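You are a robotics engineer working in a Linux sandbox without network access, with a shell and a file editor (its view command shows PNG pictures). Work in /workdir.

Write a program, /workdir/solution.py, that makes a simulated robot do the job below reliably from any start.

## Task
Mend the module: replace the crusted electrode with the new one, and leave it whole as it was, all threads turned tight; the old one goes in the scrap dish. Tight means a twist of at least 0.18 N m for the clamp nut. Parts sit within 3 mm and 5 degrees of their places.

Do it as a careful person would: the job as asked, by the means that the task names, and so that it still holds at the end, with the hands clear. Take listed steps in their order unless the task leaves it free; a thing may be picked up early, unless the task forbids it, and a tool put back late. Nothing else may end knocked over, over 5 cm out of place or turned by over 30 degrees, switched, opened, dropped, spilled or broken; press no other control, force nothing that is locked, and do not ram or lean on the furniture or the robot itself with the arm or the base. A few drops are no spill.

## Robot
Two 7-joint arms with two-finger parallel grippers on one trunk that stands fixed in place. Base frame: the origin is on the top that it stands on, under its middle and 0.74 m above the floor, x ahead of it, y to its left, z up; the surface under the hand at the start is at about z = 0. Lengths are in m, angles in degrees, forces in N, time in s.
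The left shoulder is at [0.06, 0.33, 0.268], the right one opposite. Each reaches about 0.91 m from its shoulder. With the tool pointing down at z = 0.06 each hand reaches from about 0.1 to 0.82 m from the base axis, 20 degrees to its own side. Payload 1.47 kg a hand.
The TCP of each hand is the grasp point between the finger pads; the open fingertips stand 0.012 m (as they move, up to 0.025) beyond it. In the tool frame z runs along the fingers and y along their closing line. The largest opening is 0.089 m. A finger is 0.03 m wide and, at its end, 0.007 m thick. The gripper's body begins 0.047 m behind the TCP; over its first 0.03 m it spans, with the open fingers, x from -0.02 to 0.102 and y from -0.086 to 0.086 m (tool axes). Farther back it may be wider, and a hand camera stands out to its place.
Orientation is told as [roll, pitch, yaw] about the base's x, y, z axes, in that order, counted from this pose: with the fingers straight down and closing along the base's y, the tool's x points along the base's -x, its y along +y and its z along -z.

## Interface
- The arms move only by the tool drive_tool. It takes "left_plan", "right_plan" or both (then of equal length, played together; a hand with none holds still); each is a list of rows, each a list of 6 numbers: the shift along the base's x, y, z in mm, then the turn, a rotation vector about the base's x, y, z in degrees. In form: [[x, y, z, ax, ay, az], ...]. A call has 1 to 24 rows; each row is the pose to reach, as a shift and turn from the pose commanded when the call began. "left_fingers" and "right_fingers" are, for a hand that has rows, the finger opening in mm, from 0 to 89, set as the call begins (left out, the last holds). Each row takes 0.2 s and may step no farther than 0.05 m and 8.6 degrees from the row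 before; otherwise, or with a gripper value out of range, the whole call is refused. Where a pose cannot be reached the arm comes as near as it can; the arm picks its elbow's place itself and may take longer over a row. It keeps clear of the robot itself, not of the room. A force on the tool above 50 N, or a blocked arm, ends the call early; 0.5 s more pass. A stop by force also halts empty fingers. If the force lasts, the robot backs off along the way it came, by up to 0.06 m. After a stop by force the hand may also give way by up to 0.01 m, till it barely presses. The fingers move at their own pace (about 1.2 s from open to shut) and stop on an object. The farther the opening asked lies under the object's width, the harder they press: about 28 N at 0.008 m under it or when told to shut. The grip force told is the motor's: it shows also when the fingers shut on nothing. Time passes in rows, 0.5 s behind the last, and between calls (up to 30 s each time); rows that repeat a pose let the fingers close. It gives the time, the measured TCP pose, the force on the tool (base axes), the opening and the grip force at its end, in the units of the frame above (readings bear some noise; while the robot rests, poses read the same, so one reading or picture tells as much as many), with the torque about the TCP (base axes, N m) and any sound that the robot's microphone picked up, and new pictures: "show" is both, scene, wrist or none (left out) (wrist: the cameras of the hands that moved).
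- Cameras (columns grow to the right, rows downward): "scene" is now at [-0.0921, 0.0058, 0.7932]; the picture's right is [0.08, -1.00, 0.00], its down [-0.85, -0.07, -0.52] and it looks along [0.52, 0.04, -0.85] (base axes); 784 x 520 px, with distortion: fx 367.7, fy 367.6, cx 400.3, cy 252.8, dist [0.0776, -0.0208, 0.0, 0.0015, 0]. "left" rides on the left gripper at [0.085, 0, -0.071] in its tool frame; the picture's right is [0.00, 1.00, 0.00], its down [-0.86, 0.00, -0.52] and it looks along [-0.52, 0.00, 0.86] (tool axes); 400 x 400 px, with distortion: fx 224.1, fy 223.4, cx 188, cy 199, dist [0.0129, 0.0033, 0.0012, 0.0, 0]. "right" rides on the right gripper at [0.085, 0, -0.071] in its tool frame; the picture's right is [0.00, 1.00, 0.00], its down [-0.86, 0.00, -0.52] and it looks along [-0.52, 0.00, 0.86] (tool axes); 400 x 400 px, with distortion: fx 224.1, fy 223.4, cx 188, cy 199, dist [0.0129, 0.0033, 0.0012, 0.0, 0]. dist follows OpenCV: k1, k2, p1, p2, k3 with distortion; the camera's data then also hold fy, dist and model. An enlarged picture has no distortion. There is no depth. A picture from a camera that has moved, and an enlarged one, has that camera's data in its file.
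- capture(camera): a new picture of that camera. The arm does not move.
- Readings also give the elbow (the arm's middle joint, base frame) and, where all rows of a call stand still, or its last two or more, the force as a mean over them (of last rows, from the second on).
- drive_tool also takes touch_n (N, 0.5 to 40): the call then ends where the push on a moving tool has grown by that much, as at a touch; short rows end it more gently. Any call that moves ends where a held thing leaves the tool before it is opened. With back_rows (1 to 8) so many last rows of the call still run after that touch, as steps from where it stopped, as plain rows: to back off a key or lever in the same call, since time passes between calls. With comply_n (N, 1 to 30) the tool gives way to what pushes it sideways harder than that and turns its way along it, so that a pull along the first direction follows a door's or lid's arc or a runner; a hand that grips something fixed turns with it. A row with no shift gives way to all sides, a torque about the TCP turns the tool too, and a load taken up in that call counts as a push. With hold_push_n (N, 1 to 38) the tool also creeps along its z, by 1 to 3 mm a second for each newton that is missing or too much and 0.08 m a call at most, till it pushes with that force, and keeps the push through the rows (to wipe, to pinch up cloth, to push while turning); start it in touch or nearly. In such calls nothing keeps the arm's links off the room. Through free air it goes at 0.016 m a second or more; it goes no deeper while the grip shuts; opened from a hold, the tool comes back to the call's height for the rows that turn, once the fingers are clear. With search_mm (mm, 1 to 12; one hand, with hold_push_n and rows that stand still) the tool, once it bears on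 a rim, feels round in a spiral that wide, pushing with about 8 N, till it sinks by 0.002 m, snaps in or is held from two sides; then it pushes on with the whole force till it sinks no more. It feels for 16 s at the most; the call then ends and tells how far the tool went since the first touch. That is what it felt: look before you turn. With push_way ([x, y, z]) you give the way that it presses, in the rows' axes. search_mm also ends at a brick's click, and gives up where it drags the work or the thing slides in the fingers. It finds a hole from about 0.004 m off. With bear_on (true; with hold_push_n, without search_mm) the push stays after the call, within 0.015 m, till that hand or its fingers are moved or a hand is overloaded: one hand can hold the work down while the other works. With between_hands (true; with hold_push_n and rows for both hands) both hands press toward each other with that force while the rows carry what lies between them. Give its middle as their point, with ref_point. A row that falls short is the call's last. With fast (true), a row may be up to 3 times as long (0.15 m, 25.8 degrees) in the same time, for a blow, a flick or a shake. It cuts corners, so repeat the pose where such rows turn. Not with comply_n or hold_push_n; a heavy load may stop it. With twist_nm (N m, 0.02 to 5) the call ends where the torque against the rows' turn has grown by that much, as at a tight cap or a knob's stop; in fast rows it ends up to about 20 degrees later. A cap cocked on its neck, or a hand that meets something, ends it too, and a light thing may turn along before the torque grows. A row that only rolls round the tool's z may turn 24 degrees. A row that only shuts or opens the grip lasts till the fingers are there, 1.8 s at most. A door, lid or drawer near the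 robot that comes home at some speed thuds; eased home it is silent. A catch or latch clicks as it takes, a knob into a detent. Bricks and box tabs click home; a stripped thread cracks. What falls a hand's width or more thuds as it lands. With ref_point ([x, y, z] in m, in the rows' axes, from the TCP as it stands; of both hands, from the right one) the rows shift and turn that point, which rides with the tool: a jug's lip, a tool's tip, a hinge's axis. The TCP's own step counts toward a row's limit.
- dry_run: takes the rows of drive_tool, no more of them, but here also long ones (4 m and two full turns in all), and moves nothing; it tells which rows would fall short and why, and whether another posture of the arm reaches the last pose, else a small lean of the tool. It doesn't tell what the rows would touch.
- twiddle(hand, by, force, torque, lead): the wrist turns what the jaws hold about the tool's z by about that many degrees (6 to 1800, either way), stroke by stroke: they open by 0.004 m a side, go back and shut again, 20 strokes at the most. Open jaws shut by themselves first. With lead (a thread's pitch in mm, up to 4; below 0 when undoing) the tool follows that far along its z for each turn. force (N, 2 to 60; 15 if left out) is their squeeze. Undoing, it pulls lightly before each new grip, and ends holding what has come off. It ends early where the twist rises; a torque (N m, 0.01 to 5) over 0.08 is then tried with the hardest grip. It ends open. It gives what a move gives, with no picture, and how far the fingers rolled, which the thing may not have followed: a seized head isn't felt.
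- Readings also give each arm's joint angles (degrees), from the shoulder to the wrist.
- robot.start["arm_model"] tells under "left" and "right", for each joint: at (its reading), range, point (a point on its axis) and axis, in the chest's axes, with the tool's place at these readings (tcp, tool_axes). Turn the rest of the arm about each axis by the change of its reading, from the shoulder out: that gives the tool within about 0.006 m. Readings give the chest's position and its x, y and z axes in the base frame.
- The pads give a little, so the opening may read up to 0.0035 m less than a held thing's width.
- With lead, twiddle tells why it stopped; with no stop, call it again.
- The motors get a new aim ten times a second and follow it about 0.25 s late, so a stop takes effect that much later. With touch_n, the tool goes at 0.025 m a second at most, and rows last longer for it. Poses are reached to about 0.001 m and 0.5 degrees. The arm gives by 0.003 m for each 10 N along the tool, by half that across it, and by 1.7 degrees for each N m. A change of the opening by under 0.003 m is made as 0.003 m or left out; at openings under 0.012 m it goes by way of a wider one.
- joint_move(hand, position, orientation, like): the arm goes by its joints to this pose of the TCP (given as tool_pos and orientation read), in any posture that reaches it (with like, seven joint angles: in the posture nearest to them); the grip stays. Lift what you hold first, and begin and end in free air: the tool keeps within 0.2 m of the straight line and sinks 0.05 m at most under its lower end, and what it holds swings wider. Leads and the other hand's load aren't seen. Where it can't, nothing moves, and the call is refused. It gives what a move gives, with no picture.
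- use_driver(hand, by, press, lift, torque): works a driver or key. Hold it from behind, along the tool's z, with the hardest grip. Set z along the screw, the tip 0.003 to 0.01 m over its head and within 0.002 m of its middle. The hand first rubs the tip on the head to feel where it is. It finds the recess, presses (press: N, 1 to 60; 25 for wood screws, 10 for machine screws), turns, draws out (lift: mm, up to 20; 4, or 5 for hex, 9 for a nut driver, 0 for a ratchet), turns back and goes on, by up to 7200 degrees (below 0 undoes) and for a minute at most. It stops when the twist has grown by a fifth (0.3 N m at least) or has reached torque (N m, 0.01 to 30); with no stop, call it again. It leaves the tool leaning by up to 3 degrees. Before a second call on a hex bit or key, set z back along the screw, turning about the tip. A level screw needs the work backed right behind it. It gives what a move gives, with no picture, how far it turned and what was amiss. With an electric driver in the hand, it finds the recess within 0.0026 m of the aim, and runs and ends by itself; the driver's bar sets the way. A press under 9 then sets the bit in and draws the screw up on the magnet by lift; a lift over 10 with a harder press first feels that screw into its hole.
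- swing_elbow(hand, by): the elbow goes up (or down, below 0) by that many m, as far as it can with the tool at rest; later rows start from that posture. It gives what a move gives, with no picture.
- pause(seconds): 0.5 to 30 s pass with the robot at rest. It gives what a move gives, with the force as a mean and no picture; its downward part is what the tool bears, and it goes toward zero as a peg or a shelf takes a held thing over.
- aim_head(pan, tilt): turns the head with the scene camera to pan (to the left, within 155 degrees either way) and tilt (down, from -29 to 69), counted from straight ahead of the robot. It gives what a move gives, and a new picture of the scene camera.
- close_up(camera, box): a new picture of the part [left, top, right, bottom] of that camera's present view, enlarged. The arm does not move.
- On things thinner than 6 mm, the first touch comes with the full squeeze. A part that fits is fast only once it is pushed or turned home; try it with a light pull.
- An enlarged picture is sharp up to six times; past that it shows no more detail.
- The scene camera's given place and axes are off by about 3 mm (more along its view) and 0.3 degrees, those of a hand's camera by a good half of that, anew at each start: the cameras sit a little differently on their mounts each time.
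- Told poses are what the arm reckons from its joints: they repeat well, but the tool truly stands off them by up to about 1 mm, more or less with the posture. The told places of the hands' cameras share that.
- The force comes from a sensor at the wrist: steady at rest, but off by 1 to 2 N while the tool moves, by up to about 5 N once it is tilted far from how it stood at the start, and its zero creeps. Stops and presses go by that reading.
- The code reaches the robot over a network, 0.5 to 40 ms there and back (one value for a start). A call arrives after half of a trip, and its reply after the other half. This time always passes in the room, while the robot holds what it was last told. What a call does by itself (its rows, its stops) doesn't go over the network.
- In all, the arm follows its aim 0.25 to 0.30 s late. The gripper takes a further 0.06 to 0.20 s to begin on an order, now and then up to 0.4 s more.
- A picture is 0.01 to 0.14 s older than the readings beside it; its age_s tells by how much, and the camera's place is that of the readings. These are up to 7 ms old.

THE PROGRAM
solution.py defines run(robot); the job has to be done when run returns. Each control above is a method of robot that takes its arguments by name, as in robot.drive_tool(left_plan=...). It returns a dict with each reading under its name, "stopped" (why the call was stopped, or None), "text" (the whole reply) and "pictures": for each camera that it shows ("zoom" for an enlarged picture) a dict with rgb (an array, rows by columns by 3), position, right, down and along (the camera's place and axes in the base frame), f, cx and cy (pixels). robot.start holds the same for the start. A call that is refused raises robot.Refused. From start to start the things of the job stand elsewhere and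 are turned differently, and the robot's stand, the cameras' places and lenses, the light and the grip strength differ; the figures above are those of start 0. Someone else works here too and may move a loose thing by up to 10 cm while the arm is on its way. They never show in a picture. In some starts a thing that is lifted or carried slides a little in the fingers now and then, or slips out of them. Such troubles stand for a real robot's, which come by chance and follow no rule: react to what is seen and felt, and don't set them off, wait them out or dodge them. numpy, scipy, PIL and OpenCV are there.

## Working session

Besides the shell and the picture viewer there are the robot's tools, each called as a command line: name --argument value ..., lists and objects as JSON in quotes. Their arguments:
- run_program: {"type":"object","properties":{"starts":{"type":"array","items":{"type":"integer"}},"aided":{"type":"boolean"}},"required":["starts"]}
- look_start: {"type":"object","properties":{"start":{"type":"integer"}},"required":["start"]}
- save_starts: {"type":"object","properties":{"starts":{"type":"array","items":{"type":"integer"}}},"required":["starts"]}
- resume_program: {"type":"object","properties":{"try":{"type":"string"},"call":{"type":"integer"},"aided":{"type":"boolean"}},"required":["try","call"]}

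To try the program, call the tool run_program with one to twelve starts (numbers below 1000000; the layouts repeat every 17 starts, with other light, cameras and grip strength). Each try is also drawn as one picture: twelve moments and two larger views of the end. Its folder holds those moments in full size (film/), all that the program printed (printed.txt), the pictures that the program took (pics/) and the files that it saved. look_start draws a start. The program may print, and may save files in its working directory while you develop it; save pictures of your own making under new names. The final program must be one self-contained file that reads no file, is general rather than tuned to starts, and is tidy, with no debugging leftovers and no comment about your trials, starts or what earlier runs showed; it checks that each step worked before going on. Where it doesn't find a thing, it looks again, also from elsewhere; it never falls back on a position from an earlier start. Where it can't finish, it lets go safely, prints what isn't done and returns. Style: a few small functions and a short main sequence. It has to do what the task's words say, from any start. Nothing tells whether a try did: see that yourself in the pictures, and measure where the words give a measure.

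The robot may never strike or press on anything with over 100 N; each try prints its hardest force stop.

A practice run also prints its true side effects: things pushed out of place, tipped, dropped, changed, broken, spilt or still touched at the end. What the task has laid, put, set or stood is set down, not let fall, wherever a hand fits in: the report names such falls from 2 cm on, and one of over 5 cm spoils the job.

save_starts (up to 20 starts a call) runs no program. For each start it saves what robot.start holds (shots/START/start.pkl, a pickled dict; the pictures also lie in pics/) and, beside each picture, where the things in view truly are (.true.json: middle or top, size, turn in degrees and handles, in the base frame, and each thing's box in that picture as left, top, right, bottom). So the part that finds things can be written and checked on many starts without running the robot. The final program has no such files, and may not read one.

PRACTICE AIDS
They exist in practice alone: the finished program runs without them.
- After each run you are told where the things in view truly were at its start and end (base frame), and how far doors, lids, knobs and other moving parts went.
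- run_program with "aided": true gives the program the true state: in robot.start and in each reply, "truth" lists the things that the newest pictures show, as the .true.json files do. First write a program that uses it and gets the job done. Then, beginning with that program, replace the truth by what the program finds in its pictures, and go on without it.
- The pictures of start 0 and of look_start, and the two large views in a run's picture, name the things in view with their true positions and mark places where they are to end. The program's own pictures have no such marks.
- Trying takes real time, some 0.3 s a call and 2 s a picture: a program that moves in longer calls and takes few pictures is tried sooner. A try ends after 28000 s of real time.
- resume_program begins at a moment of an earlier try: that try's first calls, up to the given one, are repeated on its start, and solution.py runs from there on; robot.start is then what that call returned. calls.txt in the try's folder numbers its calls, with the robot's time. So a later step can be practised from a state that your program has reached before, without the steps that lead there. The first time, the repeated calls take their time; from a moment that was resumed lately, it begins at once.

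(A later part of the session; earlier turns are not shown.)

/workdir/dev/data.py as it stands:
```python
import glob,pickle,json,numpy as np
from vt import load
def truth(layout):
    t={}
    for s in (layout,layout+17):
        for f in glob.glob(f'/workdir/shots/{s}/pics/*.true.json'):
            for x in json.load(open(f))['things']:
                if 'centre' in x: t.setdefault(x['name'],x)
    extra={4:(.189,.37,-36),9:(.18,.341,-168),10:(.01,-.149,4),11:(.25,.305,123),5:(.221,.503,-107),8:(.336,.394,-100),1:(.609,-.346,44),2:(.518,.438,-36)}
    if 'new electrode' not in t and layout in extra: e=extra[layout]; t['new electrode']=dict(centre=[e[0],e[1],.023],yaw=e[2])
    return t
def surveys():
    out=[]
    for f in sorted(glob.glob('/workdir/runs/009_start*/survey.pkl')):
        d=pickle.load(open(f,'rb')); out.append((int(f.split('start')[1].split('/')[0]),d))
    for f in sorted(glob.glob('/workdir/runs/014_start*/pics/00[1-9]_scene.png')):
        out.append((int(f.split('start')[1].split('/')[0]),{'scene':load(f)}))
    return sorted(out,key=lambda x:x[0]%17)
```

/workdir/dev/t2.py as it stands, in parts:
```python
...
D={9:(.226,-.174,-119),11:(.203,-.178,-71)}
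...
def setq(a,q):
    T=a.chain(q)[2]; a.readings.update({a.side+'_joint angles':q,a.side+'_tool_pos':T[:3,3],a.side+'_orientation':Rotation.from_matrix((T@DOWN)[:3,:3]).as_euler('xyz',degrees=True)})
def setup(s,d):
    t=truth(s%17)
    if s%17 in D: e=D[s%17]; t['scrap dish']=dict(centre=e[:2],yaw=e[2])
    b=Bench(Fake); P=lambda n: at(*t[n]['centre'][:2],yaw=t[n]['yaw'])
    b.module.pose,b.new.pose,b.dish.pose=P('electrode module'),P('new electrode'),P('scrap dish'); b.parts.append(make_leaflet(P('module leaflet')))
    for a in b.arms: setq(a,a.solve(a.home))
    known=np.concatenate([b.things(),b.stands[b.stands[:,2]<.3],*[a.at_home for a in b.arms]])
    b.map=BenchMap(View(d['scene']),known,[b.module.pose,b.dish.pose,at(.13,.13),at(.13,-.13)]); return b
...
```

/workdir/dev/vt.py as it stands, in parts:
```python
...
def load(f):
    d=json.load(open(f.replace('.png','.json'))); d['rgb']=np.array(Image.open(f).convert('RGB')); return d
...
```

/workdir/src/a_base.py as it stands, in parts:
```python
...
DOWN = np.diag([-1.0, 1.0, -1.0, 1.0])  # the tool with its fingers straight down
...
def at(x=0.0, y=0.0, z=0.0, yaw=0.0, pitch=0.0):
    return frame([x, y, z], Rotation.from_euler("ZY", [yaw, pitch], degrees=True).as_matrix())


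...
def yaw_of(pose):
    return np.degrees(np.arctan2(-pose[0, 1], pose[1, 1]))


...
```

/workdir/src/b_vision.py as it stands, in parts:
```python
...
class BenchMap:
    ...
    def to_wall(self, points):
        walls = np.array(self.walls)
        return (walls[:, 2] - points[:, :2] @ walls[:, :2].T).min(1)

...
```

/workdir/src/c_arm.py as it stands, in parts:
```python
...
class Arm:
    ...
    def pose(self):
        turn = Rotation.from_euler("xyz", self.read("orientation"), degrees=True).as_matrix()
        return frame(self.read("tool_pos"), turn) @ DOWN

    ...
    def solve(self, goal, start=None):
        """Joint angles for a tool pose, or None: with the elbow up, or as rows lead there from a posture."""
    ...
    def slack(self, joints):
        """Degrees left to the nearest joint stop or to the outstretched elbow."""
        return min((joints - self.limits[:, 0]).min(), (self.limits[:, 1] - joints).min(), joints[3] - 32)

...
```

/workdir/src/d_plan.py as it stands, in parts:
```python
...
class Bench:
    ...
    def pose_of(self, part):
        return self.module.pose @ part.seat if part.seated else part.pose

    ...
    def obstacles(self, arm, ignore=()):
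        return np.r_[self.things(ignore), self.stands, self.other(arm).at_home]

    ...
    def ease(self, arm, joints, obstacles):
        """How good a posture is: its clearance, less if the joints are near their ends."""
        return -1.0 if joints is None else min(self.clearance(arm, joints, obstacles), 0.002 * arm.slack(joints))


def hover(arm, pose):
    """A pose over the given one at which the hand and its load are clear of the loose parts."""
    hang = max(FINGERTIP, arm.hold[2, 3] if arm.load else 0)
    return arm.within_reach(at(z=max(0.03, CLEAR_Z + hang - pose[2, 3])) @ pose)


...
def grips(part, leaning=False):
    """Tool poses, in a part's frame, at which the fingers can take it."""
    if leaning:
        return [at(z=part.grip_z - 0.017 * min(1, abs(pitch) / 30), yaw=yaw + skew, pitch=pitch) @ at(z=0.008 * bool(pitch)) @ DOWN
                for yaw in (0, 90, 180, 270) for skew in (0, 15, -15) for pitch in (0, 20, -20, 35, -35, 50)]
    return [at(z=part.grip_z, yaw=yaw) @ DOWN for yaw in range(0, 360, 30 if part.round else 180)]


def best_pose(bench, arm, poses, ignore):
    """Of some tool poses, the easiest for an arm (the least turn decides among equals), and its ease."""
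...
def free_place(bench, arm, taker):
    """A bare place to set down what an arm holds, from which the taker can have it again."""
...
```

View /workdir/runs/019_start1/film.png

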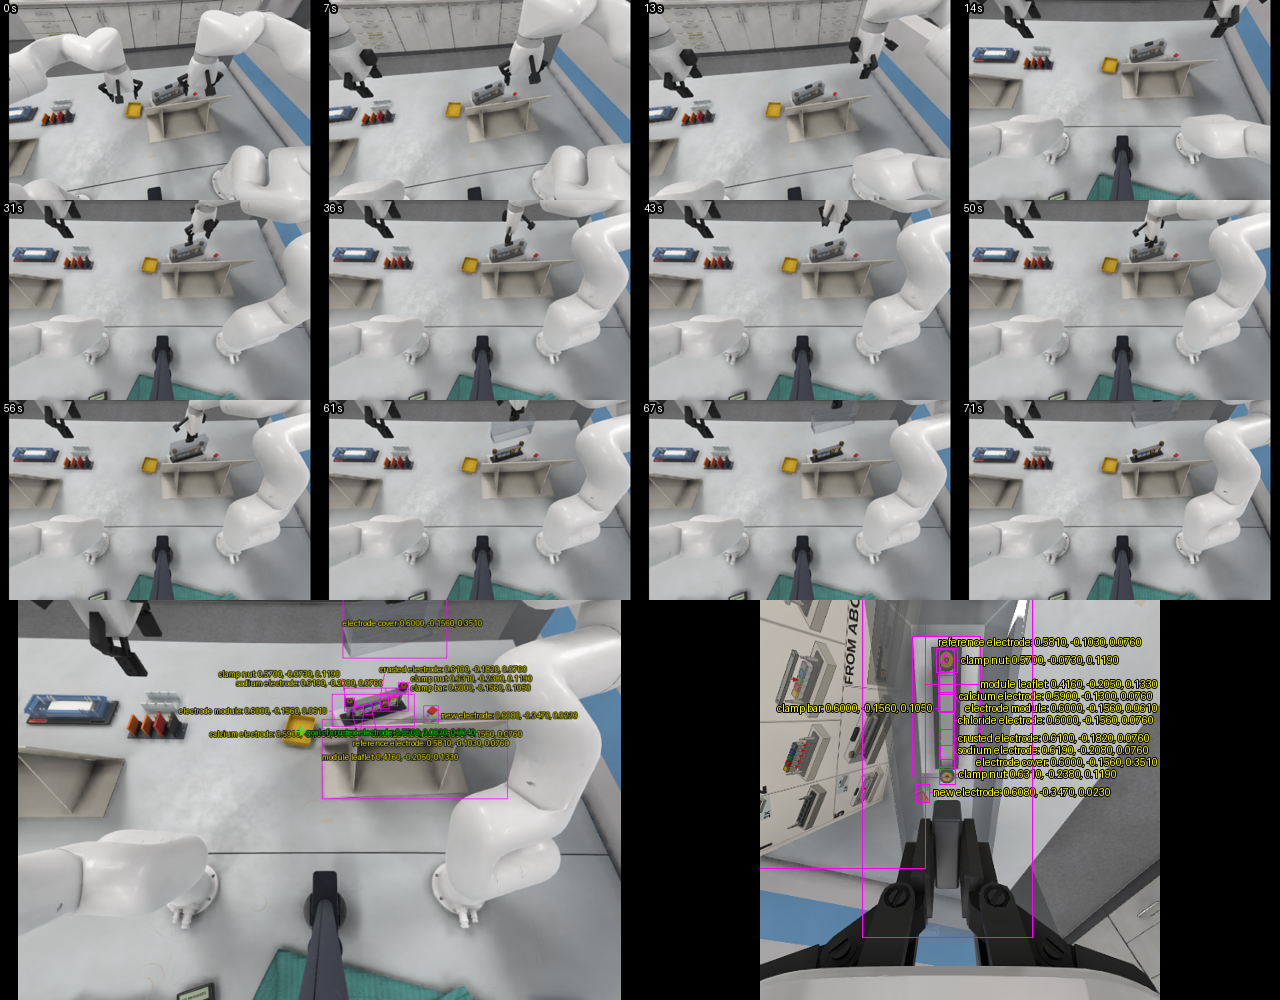

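```bash
cd /workdir && cat > dev/t6.py <<'E'
from t2 import *
import glob
np.set_printoptions(suppress=True,precision=3,linewidth=200)
def scene(s): return {'scene':load(sorted(glob.glob(f'runs/0[12]*_start{s}/pics/00[1-9]_scene.png'))[-1])}
def worst(b,arm,q,obs):
    body=arm.body(q); D=cdist(body[:,:3],obs[:,:3])-obs[:,3]-body[:,3:]; i,j=np.unravel_index(D.argmin(),D.shape); return round(D.min(),3),i,obs[j], round((b.map.to_wall(body)-body[:,3]).min(),3)
if __name__=='__main__':
    b=setup(1,scene(1)); w=b.worker=b.arms[1]; p=b.cover
    T,e=best_pose(b,w,[b.pose_of(p)@g for g in grips(p)],[b.module]); 
    for g in grips(p):
        T=b.pose_of(p)@g if p.seated else p.pose@g
        setq(w,w.solve(T)); w.load,w.hold=p,np.linalg.inv(g); setq(w,w.solve(hover(w,T)))
        pl=free_place(b,w,w); goal=hover(w,pl@g); print(pl[:3,3],yaw_of(pl),goal[:3,3],w.solve(goal),w.joints, worst(b,w,w.solve(goal),b.obstacles(w)), worst(b,w,w.solve(pl@g),b.obstacles(w)))
E
cd /workdir && PYTHONPATH=dev python3 dev/t6.py
```

```text
Traceback (most recent call last):
  File "/workdir/dev/t6.py", line 1, in <module>
    from t2 import *
  File "/workdir/dev/t2.py", line 2, in <module>
    from data import *
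  File "/workdir/dev/data.py", line 2, in <module>
    from vt import load
  File "/workdir/dev/vt.py", line 1, in <module>
    import numpy as np, cv2, json
ModuleNotFoundError: No module named 'cv2'
```

```bash
cd /workdir && echo $PYTHONPATH; python3 dev/t6.py
```

```text
[0.36 0.19 0.  ] 40.0 [0.36  0.19  0.296] [  60.044   25.782    0.      71.453    0.004   82.766 -159.98 ] [17.88  18.012  0.    82.724  0.003 79.265 87.855] (np.float64(0.007), np.int64(9), array([0.36 , 0.3  , 0.55 , 0.053]), np.float64(0.29)) (np.float64(0.066), np.int64(9), array([0.338, 0.3  , 0.444, 0.018]), np.float64(0.295))
[0.38 0.21 0.  ] 59.99999999999999 [0.38  0.21  0.296] [59.372 33.491  0.    59.527  0.004 86.982 -0.653] [ 17.88   18.021   0.     82.712   0.003  79.268 -92.145] (np.float64(-0.011), np.int64(9), array([0.36 , 0.3  , 0.55 , 0.053]), np.float64(0.299)) (np.float64(0.048), np.int64(9), array([0.382, 0.3  , 0.444, 0.018]), np.float64(0.302))
```

```bash
cd /workdir && cat > dev/t7.py <<'E'
from t6 import *
S={s%17:(s,d) for s,d in surveys()}
for L in (4,9,10,11,16,12):
    b=setup(*S[L]); p=b.new; print('layout',L,p.pose[:2,3],round(yaw_of(p.pose)))
    for a in b.arms:
        obs=b.obstacles(a,[p]); out=[]
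        for yaw in (0,90,180,270):
          for skew in (0,15,-15):
            for pitch in (0,20,-20,35,-35,50,-50):
                T=p.pose@at(z=p.grip_z - 0.017 * min(1, abs(pitch) / 30), yaw=yaw + skew, pitch=pitch) @ at(z=0.008 * bool(pitch)) @ DOWN
                q=a.solve(T)
                if q is None: continue
                try: qh=a.solve(hover(a,T))
                except Setback: continue
                out.append((min(b.ease(a,q,obs),b.ease(a,qh,obs)),yaw,skew,pitch,worst(b,a,q,obs)[:3],round(a.slack(q)),round(b.ease(a,qh,obs),3),T[:3,2]))
        out.sort(key=lambda o:-o[0])
        for o in out[:3]: print('  ',a.side,'%.3f'%o[0],*o[1:4],float(o[4][0]),int(o[4][1]),o[4][2],*o[5:])
print(b.arms[0].limits.T, b.arms[0].body(b.arms[0].solve(b.arms[0].home))[:8])
E
python3 dev/t7.py
```

```text
layout 4 [0.189 0.37 ] -36
   left 0.030 180 0 -50 0.039 10 [0.06  0.33  0.03  0.062] 22 0.03 [-0.62   0.45  -0.643]
   left 0.030 180 15 -50 0.037 9 [0.469 0.29  0.174 0.012] 25 0.03 [-0.715  0.275 -0.643]
   left 0.030 270 0 -50 0.045 11 [0.06  0.33  0.03  0.062] 25 0.03 [-0.45  -0.62  -0.643]
   right 0.021 180 0 -50 0.031 7 [0.277 0.156 0.149 0.008] 40 0.021 [-0.62   0.45  -0.643]
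   right 0.019 0 0 50 0.024 17 [0.06 0.33 0.2  0.08] 40 0.019 [-0.62   0.45  -0.643]
   right 0.016 0 15 50 0.032 17 [0.06 0.33 0.2  0.08] 16 0.016 [-0.715  0.275 -0.643]
layout 9 [0.18  0.341] -168
   left 0.008 90 -15 -50 0.008 15 [0.06  0.33  0.08  0.062] 12 0.03 [-0.04  -0.765 -0.643]
   left 0.005 0 0 -35 0.005 14 [0.279 0.283 0.1   0.008] 14 0.03 [-0.561 -0.119 -0.819]
   left 0.005 0 15 -35 0.005 14 [0.279 0.283 0.1   0.008] 13 0.03 [-0.511 -0.26  -0.819]
   right 0.007 0 0 -20 0.013 16 [0.279 0.283 0.1   0.008] 4 0.007 [-0.335 -0.071 -0.94 ]
   right -0.010 90 0 50 -0.01 8 [0.255 0.171 0.149 0.008] 43 -0.01 [-0.159  0.749 -0.643]
   right -0.013 0 -15 0 -0.013 21 [0.06 0.33 0.2  0.08] 33 -0.009 [ 0.  0. -1.]
layout 10 [ 0.01  -0.149] 4
   left 0.021 0 0 50 0.033 14 [-0.01   0.     0.07   0.055] 31 0.021 [-0.764 -0.053 -0.643]
   left 0.016 180 0 -35 0.016 4 [-0.01  0.    0.43  0.04] 58 0.018 [-0.572 -0.04  -0.819]
   left 0.016 0 0 35 0.016 4 [-0.01  0.    0.43  0.04] 43 0.018 [-0.572 -0.04  -0.819]
   right 0.030 0 15 -50 0.044 14 [-0.01   0.     0.07   0.055] 16 0.03 [ 0.724  0.249 -0.643]
   right 0.022 0 0 -50 0.022 14 [-0.01   0.     0.07   0.055] 22 0.023 [ 0.764  0.053 -0.643]
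   right 0.020 0 0 50 0.033 14 [-0.01   0.     0.07   0.055] 10 0.03 [-0.764 -0.053 -0.643]
layout 11 [0.25  0.305] 123
   left 0.030 90 0 -35 0.035 10 [0.26  0.226 0.039 0.008] 24 0.03 [-0.481 -0.312 -0.819]
   left 0.030 90 15 -35 0.04 10 [0.26  0.226 0.039 0.008] 20 0.03 [-0.384 -0.426 -0.819]
   left 0.030 90 15 -50 0.035 16 [0.422 0.359 0.008 0.012] 31 0.03 [-0.513 -0.569 -0.643]
   right 0.008 180 0 20 0.008 21 [0.277 0.202 0.149 0.008] 59 0.01 [-0.186  0.287 -0.94 ]
   right 0.006 90 0 20 0.006 14 [0.277 0.202 0.116 0.008] 62 0.025 [ 0.287  0.186 -0.94 ]
   right 0.006 270 15 -20 0.006 15 [0.277 0.202 0.116 0.008] 39 0.019 [ 0.229  0.254 -0.94 ]
layout 16 [ 0.116 -0.159] -14
   left 0.030 0 0 50 0.051 17 [ 0.06 -0.33  0.2   0.08] 28 0.03 [-0.743  0.185 -0.643]
   left 0.030 0 15 20 0.041 17 [ 0.06 -0.33  0.2   0.08] 52 0.03 [-0.342 -0.006 -0.94 ]
   left 0.030 0 15 35 0.046 17 [ 0.06 -0.33  0.2   0.08] 38 0.03 [-0.573 -0.01  -0.819]
   right 0.030 180 0 -50 0.051 14 [ 0.06  -0.33   0.08   0.062] 18 0.03 [-0.743  0.185 -0.643]
   right 0.030 270 0 -35 0.047 17 [-0.01   0.     0.07   0.055] 25 0.03 [-0.139 -0.557 -0.819]
   right 0.030 270 -15 -35 0.043 17 [0.166 0.019 0.008 0.012] 25 0.03 [-0.278 -0.502 -0.819]
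layout 12 [0.182 0.113] 97
   left 0.016 90 -15 -50 0.016 14 [0.216 0.024 0.039 0.008] 43 0.026 [-0.759  0.107 -0.643]
   left 0.016 270 -15 50 0.016 15 [0.216 0.024 0.039 0.008] 8 0.026 [-0.759  0.107 -0.643]
   left 0.013 90 0 -50 0.027 12 [0.216 0.024 0.039 0.008] 37 0.013 [-0.76  -0.093 -0.643]
   right 0.030 90 15 -20 0.03 14 [0.19  0.013 0.116 0.008] 65 0.03 [-0.317 -0.128 -0.94 ]
   right 0.030 90 15 -35 0.035 12 [0.216 0.024 0.039 0.008] 72 0.03 [-0.532 -0.215 -0.819]
   right 0.030 90 15 -50 0.035 12 [0.216 0.024 0.039 0.008] 57 0.03 [-0.71  -0.287 -0.643]
[[-175. -116. -175.   -3. -175.  -95. -175.]
 [ 175.  118.  175.  181.  175.  178.  175.]] [[-0.01   0.337  0.397  0.062]
 [-0.079  0.344  0.525  0.065]
 [-0.033  0.339  0.551  0.075]
 [ 0.017  0.334  0.64   0.055]
 [ 0.084  0.328  0.655  0.055]
 [ 0.151  0.321  0.669  0.055]
 [ 0.218  0.314  0.683  0.055]
 [ 0.284  0.308  0.697  0.055]]
```

```bash
cd /workdir && grep -h -E "settle|at grip|work_in" runs/019_start2/log.txt | cut -c1-70 | head -70; sed -n 1,12p runs/019_start14/printed.txt; grep -E "hold cover|locate module" runs/019_start14/log.txt | tail -12 | cut -c1-170
```

```text
  47.3    settle (-0.2 -0.3 0.7 | 0.4 -0.0 -0.1)
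  48.0    settle (0.1 -0.4 -0.8 | -0.2 0.0 -0.1)
  48.8    settle (-0.0 0.7 0.4 | -0.1 0.0 -0.1)
  49.5    settle (0.1 -0.5 0.1 | -0.1 0.0 0.4)
  50.3 at grip (0.1 0.0 0.2 | 0.4 -0.0 0.0)
  84.1    settle (0.1 0.1 0.3 | -0.0 0.1 -0.1)
 191.2    settle (-0.3 -0.4 0.1 | 0.2 -0.0 0.4)
 192.0    settle (0.5 0.5 0.4 | 0.2 -0.0 -0.1)
 192.7    settle (0.3 0.3 -1.0 | -0.3 -0.0 -0.1)
 193.5    settle (-0.4 -0.5 0.5 | 0.3 -0.1 0.4)
 315.9    settle (-0.3 0.5 0.4 | 0.4 -0.0 -0.1)
 316.6    settle (-0.6 -0.5 0.6 | -0.1 -0.1 -0.2)
 317.4    settle (0.4 0.4 -0.6 | -0.1 0.0 -0.1)
 318.1    settle (0.6 -0.4 0.4 | -0.1 -0.1 -0.1)
 319.0 at grip (-0.8 0.5 -0.5 | 0.4 0.0 0.4)
 352.2    settle (-0.4 -0.3 -0.2 | 0.1 0.3 -0.2)
 352.9    settle (0.6 -0.0 0.6 | 0.1 -0.2 -0.2)
 353.7    settle (0.2 -0.0 -0.7 | 0.1 0.1 0.2)
 354.5    settle (0.0 -0.1 0.4 | 0.1 -0.0 0.1)
 354.5 at grip (0.0 -0.1 0.4 | 0.1 -0.0 0.1)
 388.5    settle (0.3 -0.0 -0.2 | -0.0 0.1 -0.3)
 389.2    settle (0.3 0.1 -0.3 | -0.0 0.1 0.3)
 390.0    settle (-0.3 0.1 0.7 | 0.1 0.1 0.3)
 390.8    settle (-0.6 0.1 -0.2 | -0.0 -0.4 -0.2)
 391.5 at grip (0.4 -0.0 -0.1 | -0.0 0.1 -0.3)
 406.1    settle (0.1 -0.1 5.1 | -0.0 -0.1 -0.1)
 407.1    settle (-0.4 -0.2 0.3 | -0.0 0.3 0.4)
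 407.8    settle (0.4 -0.2 -0.0 | -0.0 -0.1 -0.1)
 408.6    settle (0.3 -0.1 -0.1 | -0.0 -0.1 -0.1)
 410.5 work_in new electrode (0.4 0.0 16.2 | -0.1 -0.2 -0.1) [ 0.4 -0.
 414.2 work_in new electrode (2.3 -1.5 -0.1 | 0.6 0.4 0.6) [-0.7  0.7 
 414.2 work_in new electrode (2.3 -1.5 -0.1 | 0.6 0.4 0.6) [-0.7  0.7 
 430.3    settle (0.3 0.1 -0.1 | 0.1 0.1 0.2)
 431.0    settle (0.2 0.3 0.0 | 0.1 0.1 0.2)
 431.8    settle (0.3 0.2 0.0 | 0.1 0.1 0.2)
 432.5    settle (-0.9 -0.7 0.3 | -0.3 -0.5 -0.4)
 433.3 at grip (0.0 0.4 0.3 | 0.2 0.1 0.2)
 447.4    settle (-0.1 0.3 4.4 | -0.0 -0.0 0.2)
 448.3    settle (-0.1 -0.0 -0.1 | -0.0 -0.0 0.2)
 450.7 work_in bar (0.3 -0.0 12.1 | -0.0 -0.0 0.2) [-0.4  0.2 -0.5]
 454.8 work_in bar (0.0 -0.4 -0.1 | -0.0 0.3 0.1) [-1.1  0.3  0.5]
 454.8 work_in bar (0.0 -0.4 -0.1 | -0.0 0.3 0.1) [-1.1  0.3  0.5]
 471.4    settle (-0.4 -0.1 -0.3 | -0.1 0.1 0.2)
 472.1    settle (-0.3 -0.0 0.8 | -0.1 0.1 0.2)
 472.9    settle (0.9 -0.0 -0.5 | -0.1 0.1 -0.3)
 473.6    settle (-0.2 -0.0 0.5 | -0.1 0.1 0.2)
 473.6 at grip (-0.2 -0.0 0.5 | -0.1 0.1 0.2)
 486.6    settle (1.5 -1.1 22.3 | -0.1 0.3 0.1)
 488.3    settle (-0.4 -0.1 0.1 | -0.1 -0.1 -0.0)
 489.1    settle (0.1 -0.1 0.1 | 0.4 -0.1 -0.0)
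 489.8    settle (-0.1 0.1 0.0 | -0.1 -0.1 -0.0)
 491.2 work_in nut (0.6 -0.1 4.4 | -0.1 -0.1 -0.0) [ 0.  -0.2  1. ]
 499.5 work_in nut (0.7 -1.8 0.3 | 0.2 -0.1 -0.7) [0.2 0.1 0.9]
 499.5 work_in nut (0.7 -1.8 0.3 | 0.2 -0.1 -0.7) [0.2 0.1 0.9]
 515.1    settle (0.2 -0.4 -0.5 | -0.0 0.1 -0.0)
 515.9    settle (-0.1 0.3 0.2 | -0.0 0.1 -0.1)
 516.6    settle (-0.1 -0.8 -0.8 | -0.0 0.1 -0.1)
 517.4    settle (-0.1 0.5 0.4 | -0.0 -0.4 -0.1)
 624.8    settle (0.0 -0.3 0.1 | -0.3 0.1 0.1)
 625.6    settle (0.0 0.2 0.3 | 0.3 0.1 0.2)
 626.4    settle (0.1 -0.1 0.3 | -0.2 0.0 -0.4)
 627.1    settle (-0.1 0.3 0.1 | 0.3 0.1 0.5)
 627.9 at grip (-0.1 0.0 0.1 | -0.2 0.0 -0.1)
 638.8    settle (0.4 -0.0 22.2 | -0.0 0.3 0.0)
 640.5    settle (0.1 -0.1 0.1 | -0.0 -0.1 0.1)
 641.9 work_in nut (0.1 -0.0 3.9 | -0.0 -0.1 0.1) [-0.1  0.3  0.3]
 652.3 work_in nut (-0.7 -0.4 0.1 | 0.3 -0.5 0.0) [-0.5  0.3  1.2]
 652.3 work_in nut (-0.7 -0.4 0.1 | 0.3 -0.5 0.0) [-0.5  0.3  1.2]
 668.6    settle (0.7 -0.6 0.2 | -0.4 -0.3 0.0)
 669.4    settle (-0.5 0.4 0.0 | 0.0 -0.2 0.0)
 456.3 SETBACK the new electrode has slid in the fingers
 932.7 SETBACK the cover does not go in
1003.1 SETBACK the cover does not go in
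1071.8 SETBACK the cover does not go in
1134.3 SETBACK the cover does not go in
Stopped because the cover does not go in. Not done: put the cover on, draw the hands back
 900.0 hold cover [0.67 0.36 0.71] (-0.1 0.6 -0.0 | 0.0 -0.0 -0.2) (0.2 0.0 -0.6 | -0.1 -0.1 -0.0)
 905.7 locate module [0.67 1.   1.  ] 0.89 (0.9 -0.1 0.0 | -0.0 -0.0 -0.0) truth err 1.4 -0.2 yaw 0.5 z 0.061 tilt 0
 905.7 hold cover [0.77 0.36 0.57] (-0.1 -0.3 0.0 | -0.0 0.0 0.2) (0.1 0.6 -0.6 | -0.1 -0.1 -0.2)
 963.4 hold cover [0.71 0.42 0.43] (0.1 0.2 -0.0 | -0.0 0.0 0.1) (-0.4 -0.0 0.8 | -0.3 -0.1 -0.0)
 969.8 locate module [0.65 1.   1.  ] 0.88 (-0.0 -0.1 0.0 | -0.0 -0.0 0.0) truth err 1.4 -0.3 yaw 0.5 z 0.061 tilt 0
 969.8 hold cover [0.36 0.22 0.24] (1.6 0.2 0.0 | -0.0 0.0 0.4) (-0.3 0.2 0.8 | -0.3 -0.1 0.1)
1034.0 hold cover [0.69 0.44 0.43] (-0.3 0.2 -0.0 | -0.0 0.0 0.0) (0.3 0.0 -0.7 | -0.1 0.0 0.0)
1040.4 locate module [0.63 1.   1.  ] 0.88 (-0.0 -0.2 0.0 | -0.0 -0.0 -0.0) truth err 1.4 -0.5 yaw 0.5 z 0.061 tilt 0
1040.4 hold cover [0.44 0.04 0.2 ] (1.3 0.3 -0.0 | -0.0 0.0 0.0) (0.0 0.2 -0.7 | -0.1 0.0 0.0)
1103.9 hold cover [0.67 0.42 0.66] (-0.6 0.1 0.0 | 0.0 -0.0 0.0) (0.6 0.0 -0.4 | -0.0 0.3 -0.0)
1110.3 locate module [0.64 1.   1.  ] 0.88 (-0.0 0.0 0.0 | -0.0 -0.0 0.0) truth err 1.3 -0.5 yaw 0.5 z 0.061 tilt 0
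1110.3 hold cover [0.74 0.39 0.55] (0.2 -0.3 -0.0 | -0.0 -0.0 -0.0) (-0.0 0.1 -0.4 | 0.0 0.3 0.0)
```

```bash
cd /workdir && awk '$1>45 && $1<80' runs/019_start4/log.txt | cut -c1-170; sed -n 28,40p runs/019_start4/calls.txt
```

```text
  47.4    settle (0.1 0.5 0.2 | 0.2 0.1 0.1)
  48.2    settle (-0.0 -0.4 0.1 | -0.3 0.1 -0.4)
  48.9    settle (0.1 -0.5 0.1 | 0.2 0.1 0.1)
  49.6    settle (-0.0 0.7 -0.9 | 0.2 0.1 0.1)
  50.3 at grip (-0.0 -0.6 0.4 | -0.4 -0.4 0.1)
  51.8 gap cover 0.014 27.9 [-1.4  1.6  0.6]
  51.8 hold cover [0.6  0.49 0.65] (0.1 -0.6 -0.0 | -0.0 -0.0 0.2) (0.1 0.0 0.2 | 0.4 -0.1 0.0)
  54.9 travel left [16.06, 16.09, 13.82, 0.09]
  59.0 SETBACK the cover slipped out of the fingers
  60.6 == take a nut off
  61.9 travel left [0.0]
  64.3 locate module [0.91 1.   1.  ] 0.97 (-0.1 -0.4 -0.0 | 0.0 0.0 0.0) truth err -0.4 -0.5 yaw -0.4 z 0.061 tilt 0
  64.3 travel left [0.0]
  69.4 straddle [  7. 137. 267.] [1.] (0.1 0.3 -0.0 | 0.0 0.0 -0.1)
  72.1    settle (0.1 -0.4 0.1 | -0.2 0.1 0.2)
  72.8    settle (0.0 0.6 -0.0 | 0.3 0.1 -0.3)
  73.5    settle (0.1 -0.4 -0.0 | -0.1 -0.4 0.2)
  74.2    settle (0.1 -0.5 0.1 | -0.2 0.1 -0.3)
  79.2 stroke (0.0 0.2 0.1 | -0.0 -0.2 -0.0) 0.7 [-0.6 -0.1  0.5] -0.03 None
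28 50.3 s drive_tool
29 51.8 s drive_tool
30 51.8 s capture
31 53.2 s drive_tool
32 54.9 s drive_tool
33 56.1 s joint_move
34 59.0 s joint_move
35 59.9 s drive_tool
36 60.6 s drive_tool
37 61.9 s drive_tool
38 64.3 s joint_move
39 64.3 s capture
40 65.5 s joint_move
```

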